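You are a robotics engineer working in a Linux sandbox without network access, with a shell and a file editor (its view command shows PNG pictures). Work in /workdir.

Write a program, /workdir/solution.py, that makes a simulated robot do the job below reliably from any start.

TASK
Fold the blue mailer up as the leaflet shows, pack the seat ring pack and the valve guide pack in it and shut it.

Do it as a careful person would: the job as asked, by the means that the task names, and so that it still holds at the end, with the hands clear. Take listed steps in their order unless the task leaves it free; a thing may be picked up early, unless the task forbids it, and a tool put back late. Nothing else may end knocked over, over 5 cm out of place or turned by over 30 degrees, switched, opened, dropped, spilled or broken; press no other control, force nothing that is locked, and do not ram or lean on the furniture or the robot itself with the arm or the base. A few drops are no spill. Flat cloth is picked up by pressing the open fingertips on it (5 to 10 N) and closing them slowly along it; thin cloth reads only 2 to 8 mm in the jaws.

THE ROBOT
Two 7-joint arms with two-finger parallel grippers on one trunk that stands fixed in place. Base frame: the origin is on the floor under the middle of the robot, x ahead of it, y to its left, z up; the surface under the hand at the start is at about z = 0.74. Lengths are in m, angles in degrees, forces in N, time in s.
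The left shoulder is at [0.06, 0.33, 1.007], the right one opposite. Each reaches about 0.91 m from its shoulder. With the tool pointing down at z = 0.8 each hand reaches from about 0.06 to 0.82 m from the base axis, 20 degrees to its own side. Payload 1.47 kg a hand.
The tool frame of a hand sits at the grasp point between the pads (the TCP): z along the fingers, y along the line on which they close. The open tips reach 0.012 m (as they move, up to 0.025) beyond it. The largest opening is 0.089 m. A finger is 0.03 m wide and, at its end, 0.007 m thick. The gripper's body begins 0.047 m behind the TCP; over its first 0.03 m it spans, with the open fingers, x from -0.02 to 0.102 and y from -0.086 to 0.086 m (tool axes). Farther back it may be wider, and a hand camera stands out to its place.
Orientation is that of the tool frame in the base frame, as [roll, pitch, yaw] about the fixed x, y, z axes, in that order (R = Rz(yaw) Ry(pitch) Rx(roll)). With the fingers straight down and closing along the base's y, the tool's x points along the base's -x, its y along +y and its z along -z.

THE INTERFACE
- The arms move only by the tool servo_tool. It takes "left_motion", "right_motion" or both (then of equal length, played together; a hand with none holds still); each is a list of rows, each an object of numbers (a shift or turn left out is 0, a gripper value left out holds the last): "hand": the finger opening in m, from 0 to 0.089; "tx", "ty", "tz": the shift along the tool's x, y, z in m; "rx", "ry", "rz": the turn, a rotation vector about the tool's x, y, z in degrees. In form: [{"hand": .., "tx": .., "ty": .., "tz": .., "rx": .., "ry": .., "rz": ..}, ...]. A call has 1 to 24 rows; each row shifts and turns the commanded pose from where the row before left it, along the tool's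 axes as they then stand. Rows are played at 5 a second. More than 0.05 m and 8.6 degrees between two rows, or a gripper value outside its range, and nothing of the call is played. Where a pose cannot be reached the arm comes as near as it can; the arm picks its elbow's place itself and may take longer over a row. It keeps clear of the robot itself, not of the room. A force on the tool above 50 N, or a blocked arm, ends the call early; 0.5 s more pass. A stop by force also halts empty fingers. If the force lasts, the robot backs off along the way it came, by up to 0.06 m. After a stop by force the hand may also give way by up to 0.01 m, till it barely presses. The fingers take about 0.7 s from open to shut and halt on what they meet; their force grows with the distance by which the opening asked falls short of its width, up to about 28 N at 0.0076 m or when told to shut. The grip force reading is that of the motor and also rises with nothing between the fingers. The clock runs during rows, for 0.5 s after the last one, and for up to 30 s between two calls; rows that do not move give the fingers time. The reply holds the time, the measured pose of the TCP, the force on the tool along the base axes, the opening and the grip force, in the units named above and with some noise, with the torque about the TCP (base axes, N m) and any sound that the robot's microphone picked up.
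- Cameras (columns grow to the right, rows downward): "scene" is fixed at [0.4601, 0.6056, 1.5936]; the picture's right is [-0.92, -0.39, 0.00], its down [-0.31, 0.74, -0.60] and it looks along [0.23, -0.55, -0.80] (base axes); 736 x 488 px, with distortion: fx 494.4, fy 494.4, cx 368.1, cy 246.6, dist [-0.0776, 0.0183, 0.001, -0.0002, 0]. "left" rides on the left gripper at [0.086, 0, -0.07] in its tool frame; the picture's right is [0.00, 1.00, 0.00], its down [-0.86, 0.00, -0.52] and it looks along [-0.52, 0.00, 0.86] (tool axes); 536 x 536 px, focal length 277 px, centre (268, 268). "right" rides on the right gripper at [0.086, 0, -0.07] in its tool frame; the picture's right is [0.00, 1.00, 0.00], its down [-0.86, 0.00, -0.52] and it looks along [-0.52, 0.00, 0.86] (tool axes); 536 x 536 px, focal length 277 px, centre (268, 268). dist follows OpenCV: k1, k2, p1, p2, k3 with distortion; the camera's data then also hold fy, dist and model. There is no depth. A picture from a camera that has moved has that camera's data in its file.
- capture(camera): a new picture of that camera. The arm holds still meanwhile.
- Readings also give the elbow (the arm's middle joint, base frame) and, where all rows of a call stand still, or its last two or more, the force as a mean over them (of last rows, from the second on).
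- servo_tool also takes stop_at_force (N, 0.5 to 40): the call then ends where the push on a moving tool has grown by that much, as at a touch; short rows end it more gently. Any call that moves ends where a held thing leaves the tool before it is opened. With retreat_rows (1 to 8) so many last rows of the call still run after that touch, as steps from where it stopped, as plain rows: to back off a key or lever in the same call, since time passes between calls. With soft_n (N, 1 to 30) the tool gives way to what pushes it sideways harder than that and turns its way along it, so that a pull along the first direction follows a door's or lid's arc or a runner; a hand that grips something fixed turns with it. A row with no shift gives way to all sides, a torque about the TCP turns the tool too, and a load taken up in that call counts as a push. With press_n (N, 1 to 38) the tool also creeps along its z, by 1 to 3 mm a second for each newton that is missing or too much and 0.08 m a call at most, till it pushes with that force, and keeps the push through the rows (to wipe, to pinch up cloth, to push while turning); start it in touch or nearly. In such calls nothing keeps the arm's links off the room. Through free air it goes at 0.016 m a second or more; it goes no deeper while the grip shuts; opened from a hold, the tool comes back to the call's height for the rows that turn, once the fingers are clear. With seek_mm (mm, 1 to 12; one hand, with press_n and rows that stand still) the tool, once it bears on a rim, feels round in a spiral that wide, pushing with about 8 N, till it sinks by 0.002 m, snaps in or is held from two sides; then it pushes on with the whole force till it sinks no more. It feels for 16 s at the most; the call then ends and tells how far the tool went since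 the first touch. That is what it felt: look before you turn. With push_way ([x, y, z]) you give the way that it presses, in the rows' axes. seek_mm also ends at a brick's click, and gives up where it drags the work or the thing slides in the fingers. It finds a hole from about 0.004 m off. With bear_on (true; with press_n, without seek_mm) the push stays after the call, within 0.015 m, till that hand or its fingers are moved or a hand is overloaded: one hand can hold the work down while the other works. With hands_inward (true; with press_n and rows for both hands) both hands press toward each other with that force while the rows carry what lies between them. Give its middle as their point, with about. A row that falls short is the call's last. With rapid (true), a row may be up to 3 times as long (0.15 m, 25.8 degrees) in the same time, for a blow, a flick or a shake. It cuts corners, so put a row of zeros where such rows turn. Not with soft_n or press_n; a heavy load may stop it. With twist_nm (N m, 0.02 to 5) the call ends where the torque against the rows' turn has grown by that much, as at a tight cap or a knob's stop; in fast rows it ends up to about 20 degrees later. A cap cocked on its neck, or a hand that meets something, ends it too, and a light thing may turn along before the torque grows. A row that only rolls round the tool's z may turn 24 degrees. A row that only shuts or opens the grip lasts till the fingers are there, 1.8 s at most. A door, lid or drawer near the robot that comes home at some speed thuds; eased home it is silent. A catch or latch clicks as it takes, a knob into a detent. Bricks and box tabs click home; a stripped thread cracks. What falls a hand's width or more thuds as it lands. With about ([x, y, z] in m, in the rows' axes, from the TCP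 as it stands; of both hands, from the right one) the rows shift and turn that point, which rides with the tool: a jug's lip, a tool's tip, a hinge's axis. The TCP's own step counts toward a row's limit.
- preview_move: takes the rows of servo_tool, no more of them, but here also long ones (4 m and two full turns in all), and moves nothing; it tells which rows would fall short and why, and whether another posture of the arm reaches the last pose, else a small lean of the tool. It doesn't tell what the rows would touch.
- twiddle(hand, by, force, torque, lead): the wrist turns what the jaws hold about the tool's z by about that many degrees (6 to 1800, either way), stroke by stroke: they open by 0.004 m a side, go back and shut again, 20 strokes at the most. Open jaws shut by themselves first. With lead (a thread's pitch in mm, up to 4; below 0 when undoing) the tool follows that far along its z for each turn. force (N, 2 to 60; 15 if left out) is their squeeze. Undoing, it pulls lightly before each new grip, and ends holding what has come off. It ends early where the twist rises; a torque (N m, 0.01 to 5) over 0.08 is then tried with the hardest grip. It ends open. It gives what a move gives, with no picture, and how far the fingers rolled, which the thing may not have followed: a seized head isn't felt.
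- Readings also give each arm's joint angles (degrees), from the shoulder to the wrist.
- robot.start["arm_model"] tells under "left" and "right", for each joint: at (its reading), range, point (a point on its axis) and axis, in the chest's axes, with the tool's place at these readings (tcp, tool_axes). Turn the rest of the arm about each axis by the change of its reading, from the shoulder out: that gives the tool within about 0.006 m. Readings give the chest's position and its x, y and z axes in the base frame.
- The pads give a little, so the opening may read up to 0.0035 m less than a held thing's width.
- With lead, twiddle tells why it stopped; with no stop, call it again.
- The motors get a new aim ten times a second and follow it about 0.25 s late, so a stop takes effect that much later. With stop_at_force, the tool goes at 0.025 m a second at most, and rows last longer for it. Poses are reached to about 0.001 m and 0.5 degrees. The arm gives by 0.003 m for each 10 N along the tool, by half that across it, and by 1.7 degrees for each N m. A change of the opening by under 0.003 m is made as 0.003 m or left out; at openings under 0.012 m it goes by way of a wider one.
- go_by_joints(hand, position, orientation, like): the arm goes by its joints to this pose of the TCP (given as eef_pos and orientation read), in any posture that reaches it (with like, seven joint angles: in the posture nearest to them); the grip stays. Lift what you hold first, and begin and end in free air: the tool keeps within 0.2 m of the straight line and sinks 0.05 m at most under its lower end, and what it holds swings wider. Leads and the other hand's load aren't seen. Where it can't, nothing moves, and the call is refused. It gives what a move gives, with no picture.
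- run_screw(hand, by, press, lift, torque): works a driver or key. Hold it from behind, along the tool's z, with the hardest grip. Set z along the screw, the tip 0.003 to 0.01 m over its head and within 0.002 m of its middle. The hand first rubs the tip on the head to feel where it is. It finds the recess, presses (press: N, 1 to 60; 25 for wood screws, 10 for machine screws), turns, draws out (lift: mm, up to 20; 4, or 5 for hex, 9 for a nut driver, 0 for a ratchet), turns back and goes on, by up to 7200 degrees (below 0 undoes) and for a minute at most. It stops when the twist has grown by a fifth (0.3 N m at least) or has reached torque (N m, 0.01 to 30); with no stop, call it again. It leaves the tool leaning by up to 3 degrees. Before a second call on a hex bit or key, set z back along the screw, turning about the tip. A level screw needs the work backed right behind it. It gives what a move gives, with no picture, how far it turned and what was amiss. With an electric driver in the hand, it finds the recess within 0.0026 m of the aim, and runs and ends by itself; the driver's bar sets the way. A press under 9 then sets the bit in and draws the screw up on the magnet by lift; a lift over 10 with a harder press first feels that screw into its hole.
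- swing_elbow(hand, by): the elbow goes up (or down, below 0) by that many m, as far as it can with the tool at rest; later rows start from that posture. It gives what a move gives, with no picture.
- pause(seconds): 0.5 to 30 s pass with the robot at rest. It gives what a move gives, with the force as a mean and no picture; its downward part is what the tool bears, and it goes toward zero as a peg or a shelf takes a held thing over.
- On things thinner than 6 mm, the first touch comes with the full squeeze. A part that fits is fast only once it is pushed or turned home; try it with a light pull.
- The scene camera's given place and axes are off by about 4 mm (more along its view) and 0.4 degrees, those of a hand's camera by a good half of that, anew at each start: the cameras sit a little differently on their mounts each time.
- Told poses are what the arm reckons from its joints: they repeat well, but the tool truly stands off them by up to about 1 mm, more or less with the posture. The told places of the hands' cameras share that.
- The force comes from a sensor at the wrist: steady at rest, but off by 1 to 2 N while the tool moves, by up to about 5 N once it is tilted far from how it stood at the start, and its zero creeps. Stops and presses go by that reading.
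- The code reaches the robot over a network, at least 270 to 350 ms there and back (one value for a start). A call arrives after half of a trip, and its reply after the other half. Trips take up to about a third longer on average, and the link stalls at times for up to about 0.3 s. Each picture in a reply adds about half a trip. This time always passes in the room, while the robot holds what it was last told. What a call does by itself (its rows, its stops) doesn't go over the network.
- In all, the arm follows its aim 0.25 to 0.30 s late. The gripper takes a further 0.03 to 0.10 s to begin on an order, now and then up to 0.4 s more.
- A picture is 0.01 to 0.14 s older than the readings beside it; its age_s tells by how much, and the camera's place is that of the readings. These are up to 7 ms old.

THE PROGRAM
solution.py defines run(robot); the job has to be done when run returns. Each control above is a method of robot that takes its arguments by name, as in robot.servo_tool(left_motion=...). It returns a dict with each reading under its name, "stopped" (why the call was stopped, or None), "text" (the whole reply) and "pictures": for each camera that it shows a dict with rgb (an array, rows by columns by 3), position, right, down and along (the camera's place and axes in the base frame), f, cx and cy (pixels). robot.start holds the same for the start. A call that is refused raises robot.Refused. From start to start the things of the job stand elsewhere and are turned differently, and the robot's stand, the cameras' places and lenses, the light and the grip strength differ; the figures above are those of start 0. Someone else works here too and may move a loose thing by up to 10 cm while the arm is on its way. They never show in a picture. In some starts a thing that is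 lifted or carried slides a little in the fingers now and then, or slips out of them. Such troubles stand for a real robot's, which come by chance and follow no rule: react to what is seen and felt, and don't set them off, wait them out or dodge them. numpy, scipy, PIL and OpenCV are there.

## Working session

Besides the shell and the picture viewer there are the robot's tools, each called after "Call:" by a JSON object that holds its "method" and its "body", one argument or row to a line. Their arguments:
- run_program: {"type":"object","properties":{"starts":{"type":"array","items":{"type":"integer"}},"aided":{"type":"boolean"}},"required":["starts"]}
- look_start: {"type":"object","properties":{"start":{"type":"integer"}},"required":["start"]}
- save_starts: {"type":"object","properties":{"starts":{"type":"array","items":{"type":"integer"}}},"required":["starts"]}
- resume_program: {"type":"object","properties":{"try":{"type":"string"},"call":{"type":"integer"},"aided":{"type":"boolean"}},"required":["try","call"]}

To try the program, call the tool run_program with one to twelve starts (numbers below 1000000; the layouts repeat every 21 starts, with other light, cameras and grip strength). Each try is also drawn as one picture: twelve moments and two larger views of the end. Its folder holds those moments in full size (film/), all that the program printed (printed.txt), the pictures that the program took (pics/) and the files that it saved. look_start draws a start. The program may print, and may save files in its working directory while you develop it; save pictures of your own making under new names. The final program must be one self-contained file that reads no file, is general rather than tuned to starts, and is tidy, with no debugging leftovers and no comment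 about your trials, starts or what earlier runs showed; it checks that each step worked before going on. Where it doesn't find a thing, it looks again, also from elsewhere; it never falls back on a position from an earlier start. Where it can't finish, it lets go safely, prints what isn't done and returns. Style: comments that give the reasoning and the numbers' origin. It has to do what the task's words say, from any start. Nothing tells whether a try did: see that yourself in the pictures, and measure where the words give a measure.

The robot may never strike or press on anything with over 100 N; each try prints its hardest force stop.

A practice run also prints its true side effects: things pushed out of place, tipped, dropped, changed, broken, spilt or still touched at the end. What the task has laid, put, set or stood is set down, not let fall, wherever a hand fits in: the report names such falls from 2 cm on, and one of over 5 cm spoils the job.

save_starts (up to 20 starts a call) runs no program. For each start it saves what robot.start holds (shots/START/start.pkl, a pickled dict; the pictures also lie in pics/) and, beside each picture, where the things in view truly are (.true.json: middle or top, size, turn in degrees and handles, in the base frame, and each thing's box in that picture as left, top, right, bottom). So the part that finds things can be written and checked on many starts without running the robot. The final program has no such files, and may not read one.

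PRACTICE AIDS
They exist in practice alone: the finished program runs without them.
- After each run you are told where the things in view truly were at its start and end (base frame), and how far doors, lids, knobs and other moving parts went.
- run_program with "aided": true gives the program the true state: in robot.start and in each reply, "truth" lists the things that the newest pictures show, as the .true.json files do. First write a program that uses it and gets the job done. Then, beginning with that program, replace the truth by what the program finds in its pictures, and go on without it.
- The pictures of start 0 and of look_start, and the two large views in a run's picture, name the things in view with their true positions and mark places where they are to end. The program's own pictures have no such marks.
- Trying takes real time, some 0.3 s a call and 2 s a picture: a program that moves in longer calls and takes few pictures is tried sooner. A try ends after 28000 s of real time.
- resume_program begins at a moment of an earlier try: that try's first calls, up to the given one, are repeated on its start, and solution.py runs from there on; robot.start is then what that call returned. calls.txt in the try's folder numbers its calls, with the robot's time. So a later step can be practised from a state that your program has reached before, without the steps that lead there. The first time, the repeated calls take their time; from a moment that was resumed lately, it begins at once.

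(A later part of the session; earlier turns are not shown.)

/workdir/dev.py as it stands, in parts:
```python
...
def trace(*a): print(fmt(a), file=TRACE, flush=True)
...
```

```bash
cd /workdir; for s in 8 1 11 3; do echo == $s; cat runs/037_start$s/log.txt | cut -c1-220; done
```

```text
== 8
STEP 0 finding the mailer call 0 t0
  fit 9 survey  854/974 err [1.2, -0.8] -0.3
  fit 9 survey  994/995 err [0.1, 0.4] -0.2 [-0.8, 0.4, -5.0, -0.2, 0.4, 0.1] [0.1, 3.0, -3.2, -0.2, -0.1, -0.0]
STEP 1 sliding it to the edge call 9 t17
  fit 21 line_up  254/267 err [-0.9, -1.0] -0.3
  fit 28 line_up  258/281 err [-0.2, -0.6] -0.4
  fit 35 line_up  230/260 err [-0.2, -0.4] 0.2
  fit 41 line_up  209/229 err [0.4, -0.7] 0.5
  fit 47 line_up  252/269 err [0.6, -0.6] 0.3
  fit 53 line_up  245/265 err [0.4, -0.6] -0.4
  fit 68 calibrate  730/775 err [0.4, -0.7] -0.3
  fit 68 calibrate  736/773 err [0.1, -0.3] -0.4 [-0.6, -0.8, -4.7, -0.2, 0.4, 0.0] [1.1, 1.2, -2.2, -0.0, 0.1, 0.0]
STEP 2 lifting the lid call 68 t134
  fit 76 lift_back  321/387 err [-0.3, -1.1] -0.4
  fit 86 lift_back  365/398 err [-0.8, -0.7] -0.3 back=37
STEP 3 the front wall call 86 t176
  fit 94 fold_front  321/369 err [-0.8, -0.7] -0.4 back=37
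  fit 103 fold_front  461/477 err [-1.3, -0.7] -0.3 back=37 front=82
STEP 4 the back wall call 103 t226
  fit 111 fold_back  362/375 err [-1.1, -0.5] -0.4 back=37 front=80
  fit 121 fold_back  391/406 err [-0.6, -0.3] 0.3 back=84 front=82
STEP 5 the left back ear call 121 t281
  fit 129 hold_front  265/272 err [-0.2, -0.3] 0.4 back=83 front=82
  fit 137 fold_ear  169/178 err [-1.2, -1.0] -0.2 back=82 front=84
  fit 144 fold_ear  195/201 err [-0.3, -1.2] 0.0 back=73 front=83 LBE=85
STEP 6 the left front ear call 144 t331
  fit 150 fold_ear  183/187 err [0.4, -0.5] 0.0 back=72 front=84 LBE=85
  fit 157 fold_ear  254/263 err [0.1, -1.0] 0.1 back=73 front=84 LBE=85 LFE=91
STEP 7 the right back ear call 157 t363
  fit 167 hold_front  375/381 err [0.1, -0.2] 0.1 back=73 front=82 LBE=85 LFE=91
  fit 175 fold_ear  146/153 err [-0.2, -0.9] 0.1 back=74 front=82 LBE=85 LFE=91
  fit 182 fold_ear  194/199 err [0.6, 0.0] -0.1 back=70 front=81(84) LBE=85 LFE=91 RBE=90
STEP 8 the right front ear call 182 t414
  fit 188 fold_ear  163/165 err [0.5, 0.0] -0.2 back=70 front=84 LBE=85 LFE=91 RBE=90
  fit 195 fold_ear  228/232 err [0.4, -0.2] -0.2 back=71 front=83 LBE=85 LFE=91 RBE=90 RFE=93
STEP 9 the right side wall call 195 t446
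  fit 201 straighten_back  187/196 err [0.4, 0.5] -0.2 back=72 front=82(84) LBE=85 LFE=91 RBE=90 RFE=93
  fit 210 fold_side  201/206 err [0.5, -0.6] -0.1 back=80 front=83 LBE=85 LFE=91 RBE=90 RFE=93
   ! 218 stopped in row 7 (right hand): the held thing left the tool; the commanded pose is now the measured one
  clear_hands 218 None
  fit 228 find_again  450/546 err [-0.0, 0.0] -0.1 back=81 front=82 LBE=77(85) LFE=93 RBE=79(88) RFE=101(92)
  fit 232 hold_front  298/392 err [0.1, -0.6] -0.1 back=81 front=82 LBE=77(85) LFE=93 RBE=79(88) RFE=101(92)
  fit 240 straighten_back  137/194 err [0.8, -0.9] 0.1 back=79 front=86 LBE=77(85) LFE=93 RBE=79(88) RFE=101(92)
  FAILED: the mailer is not seen where it should be
  fit 249 fold_side FAIL 52/203 err [0.8, -0.9] 0.1 back=79 front=86 LBE=77(85) LFE=93 RBE=79(88) RFE=101(92)
  clear_hands 249 None
END 257 t577
== 1
STEP 0 finding the mailer call 0 t0
  fit 9 survey  802/837 err [0.8, 1.5] -0.1
  fit 9 survey  828/834 err [0.7, 1.2] -0.1 [-1.4, -1.0, -1.3, 0.2, 0.1, 0.2] [-0.0, 0.3, 3.8, 0.1, -0.3, 0.2]
STEP 1 sliding it to the edge call 9 t16
  fit 21 line_up  250/267 err [0.1, 0.6] 0.2
  fit 28 line_up  226/245 err [0.8, 2.0] -0.5
  fit 34 line_up  215/236 err [0.9, 0.6] -0.1
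  fit 40 line_up  233/247 err [0.4, 0.5] -0.4
  fit 46 line_up  247/268 err [0.8, -0.4] 0.1
  fit 52 line_up  239/265 err [0.8, 0.0] -0.3
  fit 58 line_up  244/270 err [0.7, -0.4] -0.4
  fit 73 calibrate  752/798 err [0.9, -0.3] -0.4
  fit 73 calibrate  753/793 err [1.0, -0.2] -0.4 [-1.8, 0.6, -0.6, -0.1, -0.0, 0.1] [0.5, 0.6, 4.3, 0.0, -0.2, 0.2]
STEP 2 lifting the lid call 73 t138
  fit 81 lift_back  322/386 err [0.9, -0.7] -0.4
  fit 91 lift_back  354/392 err [0.8, 0.2] -0.0 back=35
STEP 3 the front wall call 91 t180
  fit 99 fold_front  302/364 err [1.2, 0.3] 0.1 back=36
  fit 108 fold_front  451/471 err [0.8, -0.7] 0.2 back=35 front=81
STEP 4 the back wall call 108 t232
  fit 116 fold_back  350/360 err [0.4, -1.1] 0.2 back=36 front=79
  fit 126 fold_back  379/390 err [1.2, 0.4] 0.0 back=83 front=80
STEP 5 the left back ear call 126 t290
  fit 134 hold_front  360/381 err [1.3, 0.0] 0.2 back=83 front=81
  fit 142 fold_ear  159/179 err [0.5, 0.4] -0.1 back=80 front=88(85)
  fit 149 fold_ear  215/225 err [0.7, 0.5] 0.0 back=71 front=84 LBE=85
STEP 6 the left front ear call 149 t341
  fit 155 fold_ear  177/181 err [1.0, 0.3] -0.2 back=70 front=85 LBE=85
  fit 162 fold_ear  266/272 err [0.8, -0.0] -0.0 back=71 front=85 LBE=85 LFE=91
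STEP 7 the right back ear call 162 t374
  fit 172 hold_front  372/376 err [1.2, -0.0] -0.2 back=72 front=81 LBE=85 LFE=91
  fit 180 fold_ear  148/152 err [1.9, -0.0] -0.4 back=72 front=85 LBE=85 LFE=91
  fit 187 fold_ear  186/191 err [1.6, -0.4] -0.5 back=71 front=84 LBE=85 LFE=91 RBE=87
STEP 8 the right front ear call 187 t423
  fit 193 fold_ear  152/157 err [1.8, -0.5] -0.4 back=70 front=85 LBE=85 LFE=91 RBE=87
  fit 200 fold_ear  224/229 err [1.6, -0.7] -0.5 back=71 front=85 LBE=85 LFE=91 RBE=87 RFE=93
STEP 9 the right side wall call 200 t455
  fit 206 straighten_back  189/198 err [1.5, -0.0] -0.5 back=72 front=84 LBE=85 LFE=91 RBE=87 RFE=93
  fit 215 fold_side  165/188 err [1.6, -0.9] -0.5 back=76(79) front=85 LBE=85 LFE=91 RBE=87 RFE=93
  FAILED: the right side wall did not click in
  clear_hands 231 None
  fit 241 find_again  489/507 err [1.7, -0.9] 0.0 back=78 front=82 LBE=85 LFE=91 RBE=88 RFE=95(89) RO=53(50) RT=52(43) RI=56
  fit 245 hold_front  351/371 err [2.1, -0.8] -0.0 back=78 front=82 LBE=85 LFE=91 RBE=88 RFE=95(89) RO=53(50) RT=52(43) RI=56
  fit 253 straighten_back  139/164 err [2.3, 0.1] 0.0 back=77 front=85 LBE=85 LFE=91 RBE=88 RFE=95(89) RO=53(50) RT=52(43) RI=56
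  fit 262 fold_side  143/168 err [2.4, -0.9] 0.0 back=79 front=80(84) LBE=85 LFE=91 RBE=88 RFE=95(89) RO=53(50) RT=52(43) RI=56
  FAILED: the right side wall did not click in
  clear_hands 278 None
END 286 t660
== 11
STEP 0 finding the mailer call 0 t0
  fit 10 survey  604/610 err [-1.8, 0.5] 0.2
  fit 10 survey  621/621 err [-0.3, 0.6] 0.3 [-0.6, -0.3, -3.3, -0.0, -0.1, -0.1] [-0.7, 1.7, -1.9, 0.1, -0.2, 0.0]
STEP 1 sliding it to the edge call 10 t15
  fit 21 line_up  256/266 err [0.2, -0.4] -0.2
  fit 27 line_up  258/273 err [-0.0, 0.5] -0.0
  fit 33 line_up  246/262 err [0.2, 0.3] -0.3
  fit 48 calibrate  760/787 err [-0.0, 0.4] -0.3
  fit 48 calibrate  758/785 err [-0.3, 0.4] -0.2 [-0.8, -1.2, -3.1, 0.1, -0.1, -0.3] [-0.7, 1.9, -2.0, -0.1, -0.2, -0.0]
STEP 2 lifting the lid call 48 t89
  fit 56 lift_back  317/385 err [-0.1, 1.9] -0.2
  fit 66 lift_back  367/395 err [0.3, 1.7] 0.1 back=35
STEP 3 the front wall call 66 t132
  fit 74 fold_front  311/382 err [0.2, 0.6] 0.7 back=36
  fit 83 fold_front  456/483 err [-0.5, 1.8] 0.3 back=35 front=81
STEP 4 the back wall call 83 t182
  fit 91 fold_back  360/379 err [-1.0, 2.0] 0.7 back=36 front=82
  fit 101 fold_back  401/411 err [-0.9, 0.2] 0.1 back=81 front=81
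STEP 5 the right back ear call 101 t237
  fit 109 hold_front  339/367 err [-0.4, 0.4] -0.3 back=81 front=81
  fit 117 fold_ear  169/181 err [-2.0, -0.4] 0.1 back=78 front=82
  fit 124 fold_ear  218/226 err [-0.3, 1.1] -0.0 back=68 front=84 RBE=85
STEP 6 the right front ear call 124 t288
  fit 130 fold_ear  186/192 err [0.6, 1.0] 0.1 back=66 front=85 RBE=85
  fit 137 fold_ear  270/281 err [-0.1, 1.0] -0.1 back=68 front=85 RBE=85 RFE=92
STEP 7 the left back ear call 137 t320
  fit 147 hold_front  405/409 err [-0.6, 0.1] -0.1 back=69 front=82 RBE=85 RFE=92
  fit 155 fold_ear  154/159 err [-0.7, 0.2] 0.4 back=70 front=83 RBE=85 RFE=92
  fit 162 fold_ear  193/198 err [-0.5, -0.2] 0.2 back=67 front=83 RBE=85 RFE=92 LBE=88
STEP 8 the left front ear call 162 t372
  fit 168 fold_ear  168/171 err [-0.2, 0.3] 0.0 back=67 front=85 RBE=85 RFE=92 LBE=88
  fit 175 fold_ear  233/238 err [-0.4, -0.1] 0.1 back=68 front=84 RBE=85 RFE=92 LBE=88 LFE=91
STEP 9 the left side wall call 175 t403
  fit 181 straighten_back  203/215 err [-0.7, 0.1] 0.3 back=69 front=82(85) RBE=85 RFE=92 LBE=88 LFE=91
  fit 190 fold_side  203/206 err [-0.5, 0.5] 0.2 back=78 front=84 RBE=85 RFE=92 LBE=88 LFE=91
  FAILED: the left side wall did not click in
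  clear_hands 206 None
  fit 216 find_again  469/478 err [-0.8, 0.5] -0.2 back=78 front=82 RBE=87 RFE=91 LBE=92(87) LFE=87(90) LO=52 LT=56(40) LI=65
  fit 220 hold_front  329/354 err [-0.4, 1.0] -0.2 back=78 front=82 RBE=87 RFE=91 LBE=92(87) LFE=87(90) LO=52 LT=56(40) LI=65
  fit 228 straighten_back  142/161 err [-0.2, 2.5] -0.1 back=76 front=83 RBE=87 RFE=91 LBE=92(87) LFE=87(90) LO=52 LT=56(40) LI=65
  fit 237 fold_side  114/148 err [-0.0, -0.3] -0.3 back=75 front=78(85) RBE=87 RFE=91 LBE=92(88) LFE=87(90) LO=52 LT=56(40) LI=65
   ! 247 stopped in row 8 (left hand): the held thing left the tool; the commanded pose is now the measured one
  FAILED: the left side wall did not click in
  clear_hands 253 None
END 261 t611
== 3
STEP 0 finding the mailer call 0 t0
  fit 10 survey  794/810 err [0.1, -0.3] -0.1
  fit 10 survey  807/808 err [0.4, -0.3] 0.0 [0.2, -0.5, 1.9, 0.1, 0.1, -0.1] [1.0, 0.2, 2.7, -0.1, -0.2, -0.1]
STEP 1 sliding it to the edge call 10 t15
  fit 21 line_up  241/253 err [0.7, 0.2] 0.4
  fit 27 line_up  249/270 err [0.0, -0.3] 0.4
  fit 33 line_up  247/265 err [0.4, -0.6] 0.1
  fit 39 line_up  242/262 err [1.1, -0.3] -0.4
  fit 54 calibrate  747/801 err [1.0, -0.5] -0.4
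  fit 54 calibrate  749/796 err [0.8, -0.4] -0.4 [0.5, -0.7, 1.9, 0.1, 0.1, -0.1] [-0.0, -0.3, 3.2, -0.1, -0.4, -0.0]
STEP 2 lifting the lid call 54 t102
  fit 62 lift_back  325/390 err [0.4, -1.9] -0.4
  fit 72 lift_back  350/394 err [0.0, -1.4] 0.1 back=37
STEP 3 the front wall call 72 t144
  fit 80 fold_front  301/361 err [-0.0, 0.1] 0.0 back=36
  fit 89 fold_front  469/475 err [-0.1, -1.3] 0.5 back=36 front=81
STEP 4 the back wall call 89 t194
  fit 97 fold_back  355/372 err [-0.3, -1.8] 0.2 back=37 front=80
  fit 107 fold_back  390/410 err [0.3, -1.0] -0.1 back=85 front=81
STEP 5 the left back ear call 107 t250
  fit 115 hold_front  323/348 err [-0.0, -1.5] -0.0 back=85 front=81
  fit 123 fold_ear  161/170 err [0.1, -1.9] 0.2 back=83 front=84
  fit 130 fold_ear  202/208 err [0.9, -1.9] -0.1 back=73 front=84 LBE=84
STEP 6 the left front ear call 130 t300
  fit 136 fold_ear  174/189 err [2.0, -1.2] 0.1 back=71 front=85 LBE=84
  fit 143 fold_ear  260/268 err [1.3, -2.1] 0.0 back=73 front=85 LBE=84 LFE=91
STEP 7 the right back ear call 143 t333
  fit 153 hold_front  370/373 err [0.8, -1.2] -0.1 back=73 front=82 LBE=84 LFE=91
  fit 161 fold_ear  147/151 err [1.4, -2.1] -0.0 back=74 front=84 LBE=84 LFE=91
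  fit 168 fold_ear  187/192 err [0.7, -0.8] -0.3 back=72 front=84 LBE=84 LFE=91 RBE=89
STEP 8 the right front ear call 168 t385
  fit 174 fold_ear  158/163 err [0.7, -1.1] -0.2 back=71 front=84 LBE=84 LFE=91 RBE=89
  fit 181 fold_ear  222/230 err [0.6, -1.2] -0.3 back=72 front=84 LBE=84 LFE=91 RBE=89 RFE=93
STEP 9 the right side wall call 181 t417
  fit 187 straighten_back  196/205 err [0.4, -1.0] -0.4 back=73 front=84 LBE=84 LFE=91 RBE=89 RFE=93
  fit 196 fold_side  200/206 err [0.5, -1.8] -0.3 back=83 front=85 LBE=84 LFE=91 RBE=89 RFE=93
   ! 206 stopped in row 8 (right hand): the held thing left the tool; the commanded pose is now the measured one
   ! 211 heard: click, click
  fit 214 fold_side  143/157 err [0.5, -0.1] -0.3 LBE=84 LFE=91 lid=-2 tuck=-1
STEP 10 the left side wall call 214 t498
  fit 224 hold_front  278/301 err [-0.4, -0.7] -0.3 LBE=84 LFE=91 lid=-2 tuck=1
  fit 232 fold_side  166/172 err [0.6, -0.3] -0.0 LBE=84 LFE=91 lid=-1 tuck=1
   ! 247 heard: click, click
  fit 250 fold_side  113/128 err [0.9, -1.5] -0.3 lid=1 tuck=0
STEP 11 packing the seat ring pack call 250 t577
  fit 260 locate  299/321 err [-0.4, -0.2] 0.2 lid=1 tuck=-0
  locate 266 seat ring pack [18.2, 340.0, 0.0] 207.0 true S [18.0, 339.0, 8.0] -152/0
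   ! 278 stopped in row 14 (left hand): the force on the tool changed by as much as was asked; the commanded pose now lies on the row's line, as far along as the tool got
   ! 279 stopped in row 2 (left hand): the force on the tool changed by as much as was asked; the commanded pose now lies on the row's line, as far along as the tool got
  fit 287 locate  265/290 err [0.1, -0.6] 0.2 lid=1 tuck=-1
  locate 287 seat ring pack [1.4, 16.3, 0.0] 180.0 true S [1.0, 14.0, 11.0] 180/0
   ! 291 stopped in row 13 (left hand): the force on the tool changed by as much as was asked; the commanded pose now lies on the row's line, as far along as the tool got
  fit 298 locate  255/273 err [0.1, -0.7] 0.4 lid=1 tuck=-2
  locate 298 seat ring pack [1.7, 15.6, 0.0] 180.0 true S [1.0, 14.0, 11.0] 180/0
   ! 302 stopped in row 13 (left hand): the force on the tool changed by as much as was asked; the commanded pose now lies on the row's line, as far along as the tool got
  fit 309 locate  265/286 err [0.1, -1.2] 0.5 lid=1 tuck=-3(-0)
  locate 309 seat ring pack [1.7, 16.1, 0.0] 179.2 true S [1.0, 15.0, 11.0] 180/0
   ! 313 stopped in row 13 (left hand): the force on the tool changed by as much as was asked; the commanded pose now lies on the row's line, as far along as the tool got
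  fit 320 locate  258/280 err [-0.9, -1.2] -0.2 lid=1 tuck=-3(-0)
  locate 320 seat ring pack [0.4, 16.0, 0.0] 180.0 true S [1.0, 15.0, 11.0] 179/0
   ! 324 stopped in row 13 (left hand): the force on the tool changed by as much as was asked; the commanded pose now lies on the row's line, as far along as the tool got
  fit 331 locate  237/258 err [-0.4, -1.3] -0.1 lid=1 tuck=-3(-0)
  locate 331 seat ring pack [1.6, 16.1, 0.0] 179.2 true S [0.0, 15.0, 11.0] 179/0
   ! 335 stopped in row 13 (left hand): the force on the tool changed by as much as was asked; the commanded pose now lies on the row's line, as far along as the tool got
  fit 342 locate  244/268 err [-0.0, -0.9] 0.0 lid=1 tuck=-3(-0)
  locate 342 seat ring pack [1.6, 15.7, 0.0] 179.2 true S [1.0, 14.0, 11.0] 179/0
   ! 346 stopped in row 13 (left hand): the force on the tool changed by as much as was asked; the commanded pose now lies on the row's line, as far along as the tool got
  fit 353 locate  237/256 err [-0.4, -1.0] 0.6 lid=1 tuck=-3(-0)
  locate 353 seat ring pack [1.9, 16.0, 0.0] 179.2 true S [1.0, 14.0, 11.0] 179/0
   ! 357 stopped in row 13 (left hand): the force on the tool changed by as much as was asked; the commanded pose now lies on the row's line, as far along as the tool got
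  FAILED: the seat ring pack does not come to lie in the tray
  clear_hands 358 None
  fit 364 find_again  204/216 err [-0.4, -1.7] 0.1 lid=1 tuck=-0
  fit 368 locate  234/263 err [0.2, -0.7] -0.2 lid=1 tuck=-0
  locate 368 seat ring pack [1.6, 15.3, 0.0] 179.2 true S [1.0, 14.0, 11.0] 179/0
   ! 372 stopped in row 13 (left hand): the force on the tool changed by as much as was asked; the commanded pose now lies on the row's line, as far along as the tool got
  fit 379 locate  230/254 err [0.1, -0.8] 0.7 lid=1 tuck=-0
  locate 379 seat ring pack [1.6, 15.7, 0.0] 180.0 true S [1.0, 14.0, 11.0] 179/0
   ! 383 stopped in row 13 (left hand): the force on the tool changed by as much as was asked; the commanded pose now lies on the row's line, as far along as the tool got
  fit 390 locate  222/243 err [-0.5, -1.4] 0.2 lid=1 tuck=-0
  locate 390 seat ring pack [0.7, 16.1, 0.0] 178.5 true S [1.0, 15.0, 11.0] 179/0
  FAILED: the place is out of reach
  clear_hands 391 None
END 391 t910
```

```bash
cd /workdir && f(){ awk -v a=$2 -v b=$3 '$1>=a && $1<=b && $1 ~ /^[0-9]+$/ || /^#/ && 0' runs/037_start$1/trace.txt | sed -E 's/\[-?[0-9]+(,-?[0-9]+){6}\]//g; s/, /,/g' | cut -c1-260; }; echo 1; f 1 207 232; echo 11; f 11 182 207; echo 8; f 8 211 220; echo 3;  f 3 197 212
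```

```text
1
207 t472 straighten_back R [52.6,-102.5,118.4] w0.0 [0.7,-2.1,1.1]  B [0.5,0.0] -1/2 RW=6 RFE=92 lid=4 RBE=87 back=93 front=86 LBE=86 LFE=91
208 t475 straighten_back R [111.5,-102.4,102.3] w0.0 [-0.4,-1.2,0.3]  B [1.5,-0.0] -1/0 RFE=92 RBE=87 back=82 front=85 LBE=86 LFE=91
209 t476 straighten_back R [110.9,-161.4,103.0] w0.0 [-0.5,-1.1,0.5]  B [1.5,-0.0] -1/0 RFE=92 RBE=87 back=81 front=85 LBE=86 LFE=91
210 t478 retire R [51.1,-168.1,264.0] w0.0 [-0.5,-1.6,-0.2]  B [1.5,-0.0] -1/0 RFE=92 RBE=87 back=80 front=85 LBE=86 LFE=91
211 t480 retire R [-93.6,-311.2,264.8] w0.0 [-0.7,-0.7,-0.3]  B [1.5,-0.0] -1/0 RFE=92 RBE=87 back=80 front=85 LBE=86 LFE=91
212 t483 approach R [0.4,-235.0,264.8] w0.0 [-0.1,-1.5,0.3]  B [1.5,-0.0] -1/0 RFE=92 RBE=87 back=79 front=85 LBE=86 LFE=91
213 t485 approach R [0.2,-235.7,70.6] w0.0 [-0.0,-1.9,0.6]  B [1.5,-0.0] -1/0 RFE=92 RBE=87 back=79 front=85 LBE=86 LFE=91
216 t488 fold_side L [-59.6,39.9,45.4] w2.9 [0.4,-0.0,-0.1]  R [-0.5,-224.7,13.8] w0.0 [-0.4,-1.5,0.7]  B [0.6,0.1] -0/8 RFE=92 RBE=87 back=78 front=76 LBE=86 LFE=91 LO=4
217 t490 fold_side R [-0.9,-190.3,9.3] w0.0 [-0.4,-1.5,0.4]  B [0.6,0.1] -0/8 RFE=92 RBE=87 back=78 front=75 LBE=86 LFE=91 LO=4
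218 t491 fold_side L [-53.2,35.2,32.0] w2.9 [0.7,0.6,0.5]  R [-0.4,-189.5,16.9] w0.0 [-0.5,-1.7,-0.3]  B [1.6,-0.9] -0/0 RI=6 RT=7 RFE=92 RO=13 RBE=87 back=78 front=87 LBE=86 LFE=91
219 t495 fold_side R [4.0,-107.8,87.0] w44.3 [-0.7,-2.8,1.0]  B [1.6,0.1] -0/0 RI=5 RT=5 RFE=92 RO=85 RBE=88 back=78 front=87 LBE=86 LFE=91
220 t500 fold_side R [4.4,-83.5,76.7] w44.6 [-0.0,-3.6,2.5]  B [1.6,0.1] -0/0 RI=13 RT=21 RFE=92 RO=90 RBE=90 back=78 front=87 LBE=86 LFE=91
221 t507 fold_side R [4.5,-76.2,59.4] w45.4 [-1.4,-2.1,3.6]  B [1.6,-0.9] -0/0 RI=12 RT=55 RFE=92 RO=90 RBE=93 back=78 front=87 LBE=86 LFE=91
222 t512 fold_side R [4.3,-75.2,53.5] w34.6 [-1.2,-2.4,4.4]  B [1.6,0.1] -0/0 RI=22 RT=77 RFE=92 RO=90 RBE=97 back=79 front=87 LBE=86 LFE=91
223 t518 fold_side R [4.4,-71.8,43.0] w29.5 [-0.8,-1.3,3.5]  B [1.6,-0.9] -0/0 RI=62 RT=75 RFE=92 RO=90 RBE=94 back=80 front=87 LBE=86 LFE=91
224 t520 fold_side R [4.6,-69.1,24.7] w32.8 [-0.2,-0.6,1.8]  B [1.6,-0.9] -0/0 RI=77 RT=74 RFE=92 RO=90 RBE=93 back=80 front=87 LBE=86 LFE=91
225 t522 fold_side R [4.5,-79.2,26.4] w13.7 [-0.1,-1.4,-2.2]  B [1.6,-0.9] -0/1 RI=103 RT=72 RFE=89 RO=89 RBE=90 back=81 front=88 LBE=86 LFE=91
226 t524 fold_side R [4.4,-81.0,26.7] w9.4 [-0.6,-0.9,-2.0]  B [1.6,-0.9] -0/1 RI=110 RT=70 RFE=90 RO=90 RBE=90 back=81 front=88 LBE=86 LFE=91
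227 t526 fold_side R [4.5,-80.7,27.0] w28.4 [-0.5,0.1,0.2]  B [1.6,-0.9] -0/0 RI=99 RT=66 RFE=89 RO=89 RBE=89 back=81 front=87 LBE=86 LFE=91
228 t527 fold_side R [-8.8,-80.9,91.7] w28.4 [-0.4,-1.4,-0.1]  B [1.6,0.1] -0/0 RI=58 RT=43 RFE=89 RO=52 RBE=87 back=81 front=87 LBE=86 LFE=91
229 t529 fold_side R [-0.0,-80.0,72.0] w0.0 [-0.5,-0.9,0.0]  B [1.6,-0.9] -0/0 RI=65 RT=47 RFE=89 RO=52 RBE=87 back=81 front=87 LBE=86 LFE=91
230 t531 fold_side R [-0.2,-77.1,67.4] w0.0 [-4.1,-0.8,16.3]  B [1.6,-0.9] -0/0 RI=69 RT=49 RFE=89 RO=54 RBE=94 back=79 front=87 LBE=86 LFE=91
231 t532 fold_side R [-24.2,-94.7,121.1] w0.0 [-0.5,-1.2,-0.5]  B [1.6,-0.9] -0/0 RI=58 RT=43 RFE=89 RO=50 RBE=86 back=79 front=87 LBE=86 LFE=91
232 t534 release R [-24.1,-94.5,121.1] w0.0 [-0.5,-1.0,-0.3]  B [1.6,-0.9] -0/0 RI=58 RT=43 RFE=89 RO=50 RBE=86 back=79 front=87 LBE=86 LFE=91
11
182 t421 straighten_back L [53.5,102.7,117.1] w0.0 [1.2,0.5,0.4]  B [-1.7,0.1] 0/1 LBE=90 LFE=92 LW=5 back=93 front=86 lid=3 RFE=92 RBE=86
183 t424 straighten_back L [112.4,102.9,102.2] w0.0 [0.2,0.1,0.0]  B [-0.7,0.1] 0/0 LBE=90 LFE=92 back=80 front=85 RFE=92 RBE=86
184 t425 straighten_back L [112.1,162.1,102.0] w0.0 [0.3,-0.4,-0.1]  B [-0.7,0.1] 0/0 LBE=90 LFE=92 back=80 front=85 RFE=92 RBE=86
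185 t427 retire L [55.7,162.7,263.2] w0.0 [0.1,-0.2,0.0]  B [-0.7,0.1] 0/0 LBE=90 LFE=92 back=79 front=85 RFE=92 RBE=86
186 t431 retire L [-91.6,252.5,265.1] w0.0 [0.0,-0.1,0.0]  B [-0.7,0.1] 0/0 LBE=90 LFE=92 back=79 front=85 RFE=92 RBE=86
187 t434 approach L [0.7,234.3,265.7] w0.0 [0.2,0.1,-0.3]  B [-0.7,0.1] 0/0 LBE=90 LFE=92 back=78 front=85 RFE=92 RBE=86
188 t435 approach L [-0.0,235.4,69.3] w0.0 [0.5,-0.1,0.2]  B [-0.7,0.1] 0/0 LBE=90 LFE=92 back=78 front=85 RFE=92 RBE=86
191 t438 fold_side L [-0.7,225.4,13.9] w0.0 [0.1,0.0,0.0]  R [-58.6,-38.9,44.7] w2.9 [-0.2,0.6,0.6]  B [0.5,0.5] 0/8 LBE=90 LFE=92 back=77 front=76 RFE=92 RO=4 RBE=86
192 t440 fold_side L [-0.5,189.9,10.2] w0.0 [0.1,0.0,-0.1]  B [0.5,0.5] 0/8 LBE=90 LFE=92 back=77 front=76 RFE=92 RO=4 RBE=86
193 t442 fold_side L [-0.6,190.8,16.6] w0.0 [0.3,0.8,-0.7]  R [-53.9,-34.4,31.2] w2.9 [-0.9,-0.0,1.5]  B [-1.5,0.5] 0/1 LI=6 LT=7 LO=13 LBE=89 LFE=92 back=76 front=89 RFE=92 RBE=86
194 t445 fold_side L [3.1,107.9,87.4] w44.8 [0.6,0.7,0.2]  B [-0.5,0.5] 0/0 LI=5 LT=5 LO=85 LBE=89 LFE=92 back=76 front=89 RFE=92 RBE=86
195 t451 fold_side L [4.1,83.8,77.6] w45.1 [0.3,1.2,2.3]  B [-0.5,-0.5] 0/0 LI=13 LT=20 LO=90 LBE=90 LFE=92 back=76 front=89 RFE=92 RBE=86
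196 t457 fold_side L [4.0,75.7,59.7] w44.8 [-0.4,-0.2,2.8]  B [-0.5,0.5] 0/0 LI=11 LT=57 LO=90 LBE=93 LFE=92 back=76 front=89 RFE=92 RBE=86
197 t463 fold_side L [4.4,76.2,53.9] w34.9 [-1.0,1.9,4.9]  B [-0.5,-0.5] 0/0 LI=27 LT=73 LO=90 LBE=100 LFE=92 back=77 front=89 RFE=92 RBE=86
198 t468 fold_side L [3.7,71.2,44.1] w29.4 [-0.8,-0.1,3.5]  B [-0.5,0.5] 0/0 LI=71 LT=66 LO=90 LBE=95 LFE=92 back=77 front=89 RFE=92 RBE=86
199 t470 fold_side L [4.6,68.2,26.0] w33.3 [0.5,0.9,3.1]  B [-0.5,0.5] 0/0 LI=88 LT=63 LO=90 LBE=94 LFE=92 back=78 front=89 RFE=92 RBE=86
200 t473 fold_side L [4.0,78.5,26.8] w16.0 [0.4,-2.4,-2.4]  B [-0.5,1.5] 0/0 LI=112 LT=59 LO=90 LBE=90 LFE=90 back=78 front=89 RFE=92 RBE=86
201 t475 fold_side L [4.1,80.6,26.9] w9.3 [-0.3,-1.1,-2.9]  B [-0.5,1.5] 0/0 LI=121 LT=59 LO=90 LBE=90 LFE=90 back=79 front=89 RFE=92 RBE=86
202 t476 fold_side L [3.7,80.4,27.4] w28.5 [0.5,-1.0,0.7]  B [-1.5,0.5] 0/0 LI=112 LT=54 LO=90 LBE=89 LFE=90 back=79 front=89 RFE=92 RBE=86
203 t478 fold_side L [-8.5,81.0,92.5] w28.5 [-0.1,0.3,-0.1]  B [-0.5,0.5] 0/0 LI=65 LT=40 LO=52 LBE=86 LFE=90 back=79 front=89 RFE=92 RBE=86
204 t479 fold_side L [0.4,80.2,72.5] w0.0 [-0.1,-0.3,0.3]  B [-0.5,0.5] 0/0 LI=70 LT=42 LO=52 LBE=86 LFE=90 back=78 front=89 RFE=92 RBE=86
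205 t481 fold_side L [0.4,76.9,67.6] w0.0 [-3.0,-0.2,17.4]  B [-0.5,0.5] 0/0 LI=74 LT=44 LO=54 LBE=94 LFE=90 back=78 front=89 RFE=92 RBE=86
206 t483 fold_side L [-24.4,94.1,121.3] w0.0 [0.1,0.3,-0.2]  B [-0.5,0.5] 0/0 LI=65 LT=40 LO=51 LBE=87 LFE=90 back=78 front=89 RFE=92 RBE=86
207 t484 release L [-24.0,93.9,121.5] w0.0 [0.0,-0.1,0.0]  B [-0.5,0.5] 0/0 LI=65 LT=40 LO=51 LBE=87 LFE=90 back=78 front=89 RFE=92 RBE=86
8
211 t479 fold_side L [-58.3,38.9,45.6] w2.9 [-0.9,-0.5,0.4]  R [-0.7,-224.6,14.2] w0.0 [0.5,1.2,0.6]  B [-0.5,0.4] -0/8 back=79 LBE=85 LFE=91 RBE=88 LO=4 front=76 RFE=92
212 t480 fold_side R [-0.6,-189.8,10.2] w0.0 [1.0,1.1,2.5]  B [-0.5,0.4] -0/8 back=79 LBE=85 LFE=91 RBE=88 LO=4 front=76 RFE=92
213 t482 fold_side L [-52.3,34.1,31.1] w2.9 [-1.3,0.1,0.8]  R [-0.4,-190.5,16.6] w0.0 [0.7,0.6,0.0]  B [0.5,-0.6] -0/0 back=78 LBE=85 LFE=91 RBE=88 front=89 RO=13 RFE=92 RT=7 RI=6
214 t486 fold_side R [3.3,-107.8,87.1] w44.7 [0.4,0.9,1.0]  B [0.5,-0.6] -0/0 back=78 LBE=85 LFE=91 RBE=88 front=89 RO=86 RFE=92 RT=5 RI=5
215 t491 fold_side R [3.8,-82.7,77.0] w42.9 [0.5,-0.3,3.0]  B [0.5,-0.6] -0/0 back=78 LBE=85 LFE=91 RBE=90 front=89 RO=90 RFE=92 RT=23 RI=13
216 t497 fold_side R [3.3,-76.2,59.9] w46.4 [0.8,1.7,3.8]  B [0.5,-0.6] -0/0 back=79 LBE=85 LFE=91 RBE=92 front=89 RO=90 RFE=92 RT=54 RI=13
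217 t503 fold_side R [3.4,-75.1,53.9] w35.1 [0.2,0.5,5.2]  B [0.5,-0.6] -0/0 back=80 LBE=85 LFE=91 RBE=98 front=89 RO=90 RFE=92 RT=79 RI=18
218 t505 fold_side R [3.6,-74.2,53.3] w32.5 [0.7,0.5,4.2]  B [0.5,-0.6] -0/0 back=81 LBE=85 LFE=91 RBE=98 front=89 RO=90 RFE=92 RT=80 RI=25
219 t507 release R [2.0,-75.4,54.0] w52.8 [-0.1,0.1,2.0]  B [0.5,-0.6] -0/0 back=81 LBE=85 LFE=91 RBE=95 front=89 RO=90 RFE=92 RT=74 RI=17
220 t508 release R [-21.1,-99.0,91.6] w52.5 [0.6,1.1,0.6]  B [0.5,-0.6] -0/0 back=80 LBE=85 LFE=91 RBE=88 front=89 RO=68 RFE=92 RT=52 RI=12
3
197 t452 fold_side L [-59.4,39.3,44.6] w2.9 [-0.7,-0.9,-0.5]  R [0.5,-225.5,13.8] w0.0 [-0.1,-0.5,-1.0]  B [-0.5,-0.8] -0/8 RBE=88 RFE=93 front=76 back=81 LFE=92 LO=4 LBE=84
198 t453 fold_side R [0.8,-190.2,10.6] w0.0 [-0.0,-1.2,0.9]  B [-0.5,-0.8] -0/8 RBE=88 RFE=93 front=76 back=81 LFE=92 LO=4 LBE=84
199 t456 fold_side L [-52.4,35.7,30.6] w2.9 [-1.1,1.1,-0.2]  R [0.5,-190.1,15.7] w0.0 [-0.3,-1.2,-1.2]  B [0.5,0.2] -0/0 RI=7 RT=8 RO=13 RBE=88 RFE=93 front=88 back=80 LFE=92 LBE=84
200 t459 fold_side R [4.4,-107.6,86.7] w44.7 [-0.3,-0.7,0.0]  B [0.5,-0.8] -0/0 RI=5 RT=5 RO=86 RBE=88 RFE=93 front=88 back=80 LFE=92 LBE=84
201 t465 fold_side R [4.6,-82.7,76.5] w42.4 [-0.5,-1.8,1.8]  B [0.5,-0.8] -0/0 RI=13 RT=23 RO=90 RBE=91 RFE=93 front=88 back=80 LFE=92 LBE=84
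202 t471 fold_side R [4.4,-76.3,59.2] w44.7 [0.1,-0.5,2.0]  B [0.5,-0.8] -0/0 RI=11 RT=57 RO=90 RBE=90 RFE=93 front=88 back=80 LFE=92 LBE=84
203 t477 fold_side R [4.5,-76.3,52.4] w34.8 [-0.8,-1.7,2.9]  B [0.5,-0.8] -0/0 RI=28 RT=76 RO=90 RBE=90 RFE=93 front=88 back=82 LFE=92 LBE=84
204 t482 fold_side R [4.4,-71.9,42.8] w29.6 [0.9,-0.6,2.1]  B [0.5,-0.8] -0/0 RI=44 RT=92 RO=90 RBE=90 RFE=93 front=88 back=84 LFE=92 LBE=84
205 t485 fold_side R [4.4,-68.9,23.9] w33.3 [0.6,-0.7,2.2]  B [0.5,-0.8] -0/0 RI=55 RT=95 RO=90 RBE=90 RFE=93 front=88 back=85 LFE=92 LBE=84
206 t488 fold_side R [4.7,-78.8,26.7] w15.1 [-0.1,-0.6,-0.4]  B [0.5,-0.8] -0/0 RI=101 RT=78 RO=90 RBE=89 RFE=90 front=88 back=83 LFE=92 LBE=84
207 t489 fold_side R [4.2,-81.0,27.4] w9.6 [1.6,-0.5,-0.6]  B [0.5,-0.8] -0/0 RI=101 RT=80 RO=90 RBE=90 RFE=90 front=89 back=83 LFE=92 LBE=84
208 t491 fold_side R [4.0,-80.7,27.4] w28.3 [0.4,0.1,-0.6]  B [0.5,-0.8] -0/0 RI=99 RT=80 RO=90 RBE=89 RFE=89 front=88 back=83 LFE=92 LBE=84
209 t492 fold_side R [-8.6,-80.1,91.3] w28.3 [0.2,-0.7,-1.0]  B [0.5,-0.8] -0/0 RI=99 RT=80 RO=90 RBE=89 RFE=89 front=88 back=83 LFE=92 LBE=84
210 t494 fold_side R [0.3,-80.7,71.4] w0.0 [0.4,-0.2,-1.0]  B [0.5,-1.8] -0/0 RI=99 RT=80 RO=90 RBE=89 RFE=89 front=88 back=83 LFE=92 LBE=84
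211 t496 fold_side R [0.5,-79.0,66.3] w0.0 [-3.0,-2.5,13.7]  B [0.5,-0.8] -0/0 RI=98 RT=81 RO=90 RBE=90 RFE=90 front=88 back=87 LFE=92 LBE=84
212 t498 fold_side R [-23.9,-93.9,121.8] w0.0 [-0.1,-0.3,-0.7]  B [0.5,-0.8] -0/0 RI=98 RT=81 RO=90 RBE=89 RFE=89 front=88 back=88 LFE=92 LBE=84
```

```bash
cd /workdir && cat > tr.sh <<'E'
#!/bin/bash
# tr.sh RUN a b
awk -v a=$2 -v b=$3 '$1 ~ /^[0-9]+$/ && $1>=a && $1<=b' runs/$1*/trace.txt | sed -E 's/\[-?[0-9]+(,-?[0-9]+){6}\]//g; s/, /,/g; s/  +/ /g' | cut -c1-${4:-260}
E
chmod +x tr.sh; ./tr.sh 037_start11 92 181 200 | grep -v "retire\|approach"; grep -h "fold_side\|straighten" runs/036_start0/log.txt runs/036_start14/log.txt | cut -c1-150
```

```text
92 t204 fold_back L [170.8,153.0,25.6] w0.0 [0.5,0.0,0.6] R [0.6,-119.9,26.0] w0.0 [0.0,-0.2,0.4] B [-1.0,2.0] 1/0 back=35 front=81
93 t206 fold_back L [171.2,103.5,25.1] w0.0 [0.1,0.0,-0.2] R [0.9,-119.4,5.7] w0.0 [-3.8,-1.3,10.7] B [-0.0,2.0] 1/0 back=35 front=81
94 t212 overbend L [24.8,97.0,108.8] w0.0 [1.3,0.6,0.0] R [1.4,-118.4,5.5] w0.0 [-2.6,0.2,9.8] B [-11.1,2.7] 6/1 LW=6 back=35 front=81 lid=5
95 t215 overbend L [-3.8,51.9,52.2] w0.0 [1.4,-0.9,3.2] R [1.6,-118.5,5.5] w0.0 [-2.1,0.0,9.5] B [-12.0,1.7] 6/0 back=137 front=81 lid=4 RBE=-3
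96 t229 overbend R [1.8,-118.5,5.5] w0.0 [-2.1,-0.1,9.2] B [-12.1,2.7] 6/0 LBE=-4 back=137 front=81 lid=4 RBE=-4
97 t234 overbend L [119.0,102.4,98.4] w0.0 [0.2,-0.1,-0.4] R [1.8,-118.5,5.5] w0.0 [-1.9,0.2,9.3] B [-12.1,2.7] 6/0 back=80 front=81
98 t235 fold_back L [118.9,162.4,99.1] w0.0 [0.1,-0.1,-0.4] R [1.8,-118.5,5.5] w0.0 [-1.9,-0.4,9.0] B [-12.1,2.7] 6/0 back=80 front=81
99 t237 fold_back R [0.2,-162.2,103.9] w0.0 [-0.2,-0.2,0.1] B [-12.0,1.7] 6/0 back=80 front=81
110 t255 hold_front L [-61.3,51.6,56.3] w40.3 [-0.1,0.3,-0.4] B [-0.4,0.4] -0/0 back=80 front=81
111 t257 hold_front L [-57.2,36.0,30.7] w40.3 [0.0,0.0,-0.2] B [-0.4,0.4] -0/0 back=80 front=81
112 t259 hold_front L [-57.2,36.0,31.4] w2.9 [0.1,-0.1,-0.3] B [-0.4,1.4] -0/1 back=79 front=81
113 t261 carry L [45.4,30.7,31.6] w2.9 [0.0,0.0,-0.3] B [98.2,-8.1] -4/0 back=78 front=84
118 t269 fold_ear R [86.5,-115.5,14.1] w0.0 [-0.2,-0.0,0.3] B [-2.0,-0.4] 0/1 back=76 front=84
119 t274 overbend R [30.8,-58.6,25.7] w0.0 [-0.8,-0.7,0.6] B [-1.0,0.6] 1/1 back=70 front=84 RBE=148
120 t283 overbend B [-1.0,0.6] 1/1 back=68 front=84 RBE=147
121 t286 overbend R [34.7,-103.6,24.6] w0.0 [-0.3,0.3,0.2] B [-2.0,-0.4] 0/0 back=68 front=84 RBE=87
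122 t288 fold_ear R [18.5,-143.7,65.8] w0.0 [-0.0,0.2,0.3] B [-2.0,-0.4] 0/0 back=68 front=84 RBE=87
131 t302 fold_ear R [-80.6,-113.2,17.9] w0.0 [-0.1,-0.1,0.3] B [0.6,1.0] 0/0 back=68 front=84 RBE=87
132 t307 overbend R [-26.1,-57.3,23.2] w0.0 [0.4,-0.5,0.2] B [0.6,1.0] 0/0 back=69 front=84 RFE=154 RBE=87
133 t316 overbend B [0.6,1.0] 0/0 back=69 front=84 RFE=154 RBE=87
134 t318 overbend R [-29.8,-98.3,22.4] w0.0 [-0.2,-0.1,-0.3] B [0.6,1.0] 0/0 back=69 front=84 RFE=92 RBE=87
135 t320 fold_ear R [-40.4,-139.1,65.3] w0.0 [-0.3,-0.0,0.3] B [0.6,1.0] 0/0 back=69 front=84 RFE=92 RBE=87
138 t323 release L [-54.8,36.1,31.1] w30.1 [0.1,-0.0,-0.1] B [-0.1,1.0] -0/0 back=69 front=82 RFE=92 RBE=87
139 t325 release L [-61.5,79.7,108.7] w30.1 [0.1,0.1,-0.2] B [-0.1,1.0] -0/0 back=69 front=82 RFE=92 RBE=87
148 t340 hold_front R [-60.4,-49.5,56.7] w40.0 [-0.2,0.4,0.4] B [-0.6,0.1] -0/0 back=69 front=82 RFE=92 RBE=87
149 t341 hold_front R [-56.9,-34.4,30.8] w40.0 [-0.3,0.1,0.7] B [-0.6,0.1] -0/0 back=69 front=82 RFE=92 RBE=87
150 t344 hold_front R [-56.3,-33.4,30.1] w2.9 [0.0,0.0,0.6] B [0.4,1.1] -0/0 back=69 front=82 RFE=92 RBE=87
151 t345 carry R [-55.7,-34.5,30.9] w2.9 [-0.0,-0.1,0.6] B [-0.6,0.1] -0/0 back=69 front=85 RFE=92 RBE=87
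156 t353 fold_ear L [86.4,113.4,8.8] w0.0 [0.2,0.2,-0.2] B [-0.7,0.2] 0/0 back=70 front=85 RFE=92 RBE=86
157 t359 overbend L [34.1,56.4,27.2] w0.0 [-0.2,0.4,0.7] B [0.3,-0.8] -1/0 LBE=151 back=69 front=84 RFE=92 RBE=86
158 t368 overbend B [0.3,-0.8] -1/0 LBE=151 back=68 front=84 RFE=92 RBE=86
159 t371 overbend L [36.1,102.4,26.2] w0.0 [0.2,0.0,-0.1] B [-0.7,0.2] 0/0 LBE=90 back=67 front=85 RFE=92 RBE=86
160 t372 fold_ear L [20.7,143.8,67.1] w0.0 [-0.1,-0.0,-0.2] B [-0.7,0.2] 0/0 LBE=90 back=67 front=85 RFE=92 RBE=86
169 t385 fold_ear L [-80.2,113.4,17.0] w0.0 [-0.0,0.1,0.0] B [-0.2,0.3] 0/0 LBE=90 back=67 front=85 RFE=92 RBE=86
170 t391 overbend L [-26.7,57.6,21.4] w0.0 [0.8,0.7,0.2] B [-0.2,0.3] 0/0 LBE=90 LFE=155 back=68 front=85 RFE=92 RBE=86
171 t400 overbend B [-0.2,0.3] 0/0 LBE=90 LFE=154 back=68 front=85 RFE=92 RBE=86
172 t402 overbend L [-30.9,99.2,22.0] w0.0 [0.2,-0.2,-0.1] B [-0.2,0.3] 0/0 LBE=90 LFE=92 back=68 front=85 RFE=92 RBE=86
173 t403 fold_ear L [-41.3,139.6,63.2] w0.0 [0.1,-0.1,-0.2] B [-0.2,0.3] 0/0 LBE=90 LFE=92 back=68 front=85 RFE=92 RBE=86
  fit 180 straighten_back  136/145 err [-0.2, -1.2] -0.3 back=72 front=85 LBE=87 LFE=88 RBE=89 RFE=91
  fit 189 fold_side  204/210 err [-0.7, -0.4] 0.0 back=82 front=85 LBE=87 LFE=88 RBE=90 RFE=91
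  fit 207 fold_side  173/190 err [-0.8, 0.2] 0.2 LBE=87 LFE=91
  fit 225 fold_side  224/228 err [0.1, -0.4] -0.0 LBE=88 LFE=90
  fit 243 fold_side  112/146 err [-0.4, -1.1] -0.8
  fit 174 straighten_back  138/148 err [0.4, 1.6] -0.6 back=72 front=84 LBE=85(88) LFE=94 RBE=88 RFE=92
  fit 183 fold_side  224/229 err [0.5, 0.4] -0.2 back=81 front=85 LBE=86 LFE=103(92) RBE=90 RFE=91
  fit 201 fold_side  154/171 err [-0.7, 0.7] -0.1 LBE=86 LFE=93
  fit 219 fold_side  222/226 err [0.4, 0.8] -0.2 LBE=88 LFE=90
  fit 237 fold_side  106/147 err [2.0, -0.8] -0.7
```

```bash
cd /workdir && ./tr.sh 037_start1/ 263 278 230; for s in 8 1 3; do grep "overbend" runs/037_start$s/trace.txt | sed -n 1,8p | sed -E 's/\[-?[0-9]+(,-?[0-9]+){6}\]//g; s/, /,/g; s/  +/ /g' | cut -c1-200; done; ls pics | head -80
```

```text
97 t205 overbend L [18.8,48.3,4.4] w0.0 [-0.3,-1.4,12.2] R [-5.5,-30.0,41.7] w30.4 [-5.4,1.6,4.1] B [4.2,-2.8] 2/0 back=36 LFE=-4 front=137 RFE=-4
98 t220 overbend L [19.1,48.3,4.4] w0.0 [0.1,-1.4,11.9] R [-4.5,-30.6,41.6] w30.4 [-3.8,1.3,3.7] B [4.2,-2.8] 2/0 back=36 LFE=-5 front=137 RFE=-5
99 t222 overbend L [19.1,48.4,4.4] w0.0 [-0.1,-1.2,12.0] R [-62.6,-31.9,52.9] w29.6 [0.3,0.4,0.3] B [4.2,-2.8] 2/0 back=36 front=82
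114 t256 overbend L [-0.2,119.2,6.3] w0.0 [-5.3,-0.5,15.6] R [23.0,-96.4,108.1] w0.0 [1.8,0.3,0.8] B [-3.2,-1.4] -1/1 lid=5 RW=7 back=36 front=82
115 t259 overbend L [-0.1,119.1,6.3] w0.0 [-5.3,-0.8,15.4] R [-3.0,-52.6,52.8] w0.0 [4.1,2.4,4.2] B [-3.2,-1.4] -1/0 lid=11 back=139 LBE=-5 RBE=-4 front=82
116 t274 overbend L [0.3,119.0,6.3] w0.0 [-4.7,-1.1,14.7] B [-4.2,-1.3] -1/0 lid=9 back=141 LBE=-10 RBE=-10 front=82
117 t278 overbend L [0.4,119.0,6.3] w0.0 [-4.6,-1.4,14.7] R [119.1,-103.0,98.3] w0.0 [0.6,1.3,0.7] B [-4.2,-1.3] -1/0 back=83 front=82
139 t318 overbend L [27.1,56.7,23.3] w0.0 [-1.9,-0.2,1.2] B [-1.2,-1.0] -1/1 back=74 LBE=145 front=84
102 t211 overbend L [19.4,49.5,4.2] w0.0 [1.9,-0.1,9.6] R [-3.5,-30.2,43.5] w29.9 [-4.3,-3.0,3.8] B [6.2,-1.6] 1/0 back=35 front=136
103 t226 overbend L [19.4,49.6,4.2] w0.0 [1.9,0.3,9.5] R [-3.1,-30.1,43.4] w29.9 [-3.7,-2.5,3.5] B [6.2,-1.6] 1/0 RFE=-3 back=35 front=136 LFE=-3
104 t229 overbend L [19.4,49.6,4.2] w0.0 [1.8,0.4,9.7] R [-62.0,-31.5,53.0] w29.5 [-0.6,-1.4,-0.1] B [6.2,-1.6] 2/0 back=35 front=81
119 t265 overbend L [0.7,118.5,6.1] w0.0 [-2.5,-0.2,11.0] R [23.9,-95.9,108.2] w0.0 [1.0,-1.7,0.8] B [-6.6,-1.0] -4/1 RW=7 lid=5 back=35 front=81
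120 t268 overbend L [0.8,118.5,6.1] w0.0 [-2.2,-0.3,10.8] R [-3.6,-51.6,51.7] w0.0 [2.1,0.1,4.1] B [-7.6,-1.0] -4/0 lid=8 RBE=-3 back=138 front=81 LBE=-4
121 t283 overbend L [1.1,118.5,6.1] w0.0 [-1.7,-0.3,10.4] B [-7.6,-1.0] -4/0 lid=7 RBE=-7 back=140 front=81 LBE=-7
122 t287 overbend L [1.1,118.5,6.1] w0.0 [-1.6,-0.6,10.3] R [118.8,-103.0,97.0] w0.0 [-0.2,-1.3,0.4] B [-7.6,-1.0] -4/0 back=82 front=81
144 t328 overbend L [28.7,56.2,23.8] w0.0 [-0.1,0.8,-0.3] B [1.5,-0.6] -1/0 back=74 front=85 LBE=146
83 t173 overbend L [18.5,48.7,4.2] w0.0 [0.6,-1.5,10.2] R [-4.5,-30.3,42.2] w30.4 [-5.1,-1.3,3.3] B [5.0,-0.8] 1/0 RFE=-3 front=136 back=36 LFE=-3
84 t188 overbend L [18.6,48.9,4.2] w0.0 [0.8,-1.3,10.2] R [-3.8,-30.3,42.2] w30.4 [-3.9,-0.7,3.1] B [6.0,-0.8] 1/0 RFE=-4 front=137 back=36 LFE=-4
85 t191 overbend L [18.6,48.9,4.2] w0.0 [0.7,-1.2,10.4] R [-62.8,-32.3,53.0] w29.9 [0.1,0.6,-0.4] B [6.0,-0.8] 1/0 front=81 back=36
100 t225 overbend L [0.8,119.8,6.2] w0.0 [-3.8,-1.1,12.9] R [21.9,-96.7,107.2] w0.0 [0.8,-0.7,-0.4] B [-1.3,-1.8] -1/1 RW=8 front=81 back=36 lid=5
101 t228 overbend L [0.9,119.8,6.2] w0.0 [-3.7,-1.3,12.8] R [-4.9,-53.0,52.4] w0.0 [3.2,0.4,3.1] B [-3.3,-1.8] -2/0 RBE=-5 front=81 back=140 lid=13 LBE=-6
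102 t243 overbend L [1.1,119.8,6.2] w0.0 [-3.1,-1.4,12.6] B [-3.3,-1.8] -2/0 RBE=-12 front=81 back=142 lid=10 LBE=-12
103 t247 overbend L [1.2,119.7,6.2] w0.0 [-3.3,-1.3,12.7] R [117.4,-104.0,96.8] w0.0 [-0.4,0.0,-0.6] B [-3.3,-1.8] -2/0 front=81 back=84
125 t287 overbend L [27.0,57.4,23.5] w0.0 [-1.5,-0.5,0.4] B [0.1,-1.9] 0/0 front=85 back=73 LBE=144
a.png
ov.png
s.png
x.pngawk: fatal: cannot open file `runs/037_start1/*/trace.txt' for reading: No such file or directory
```

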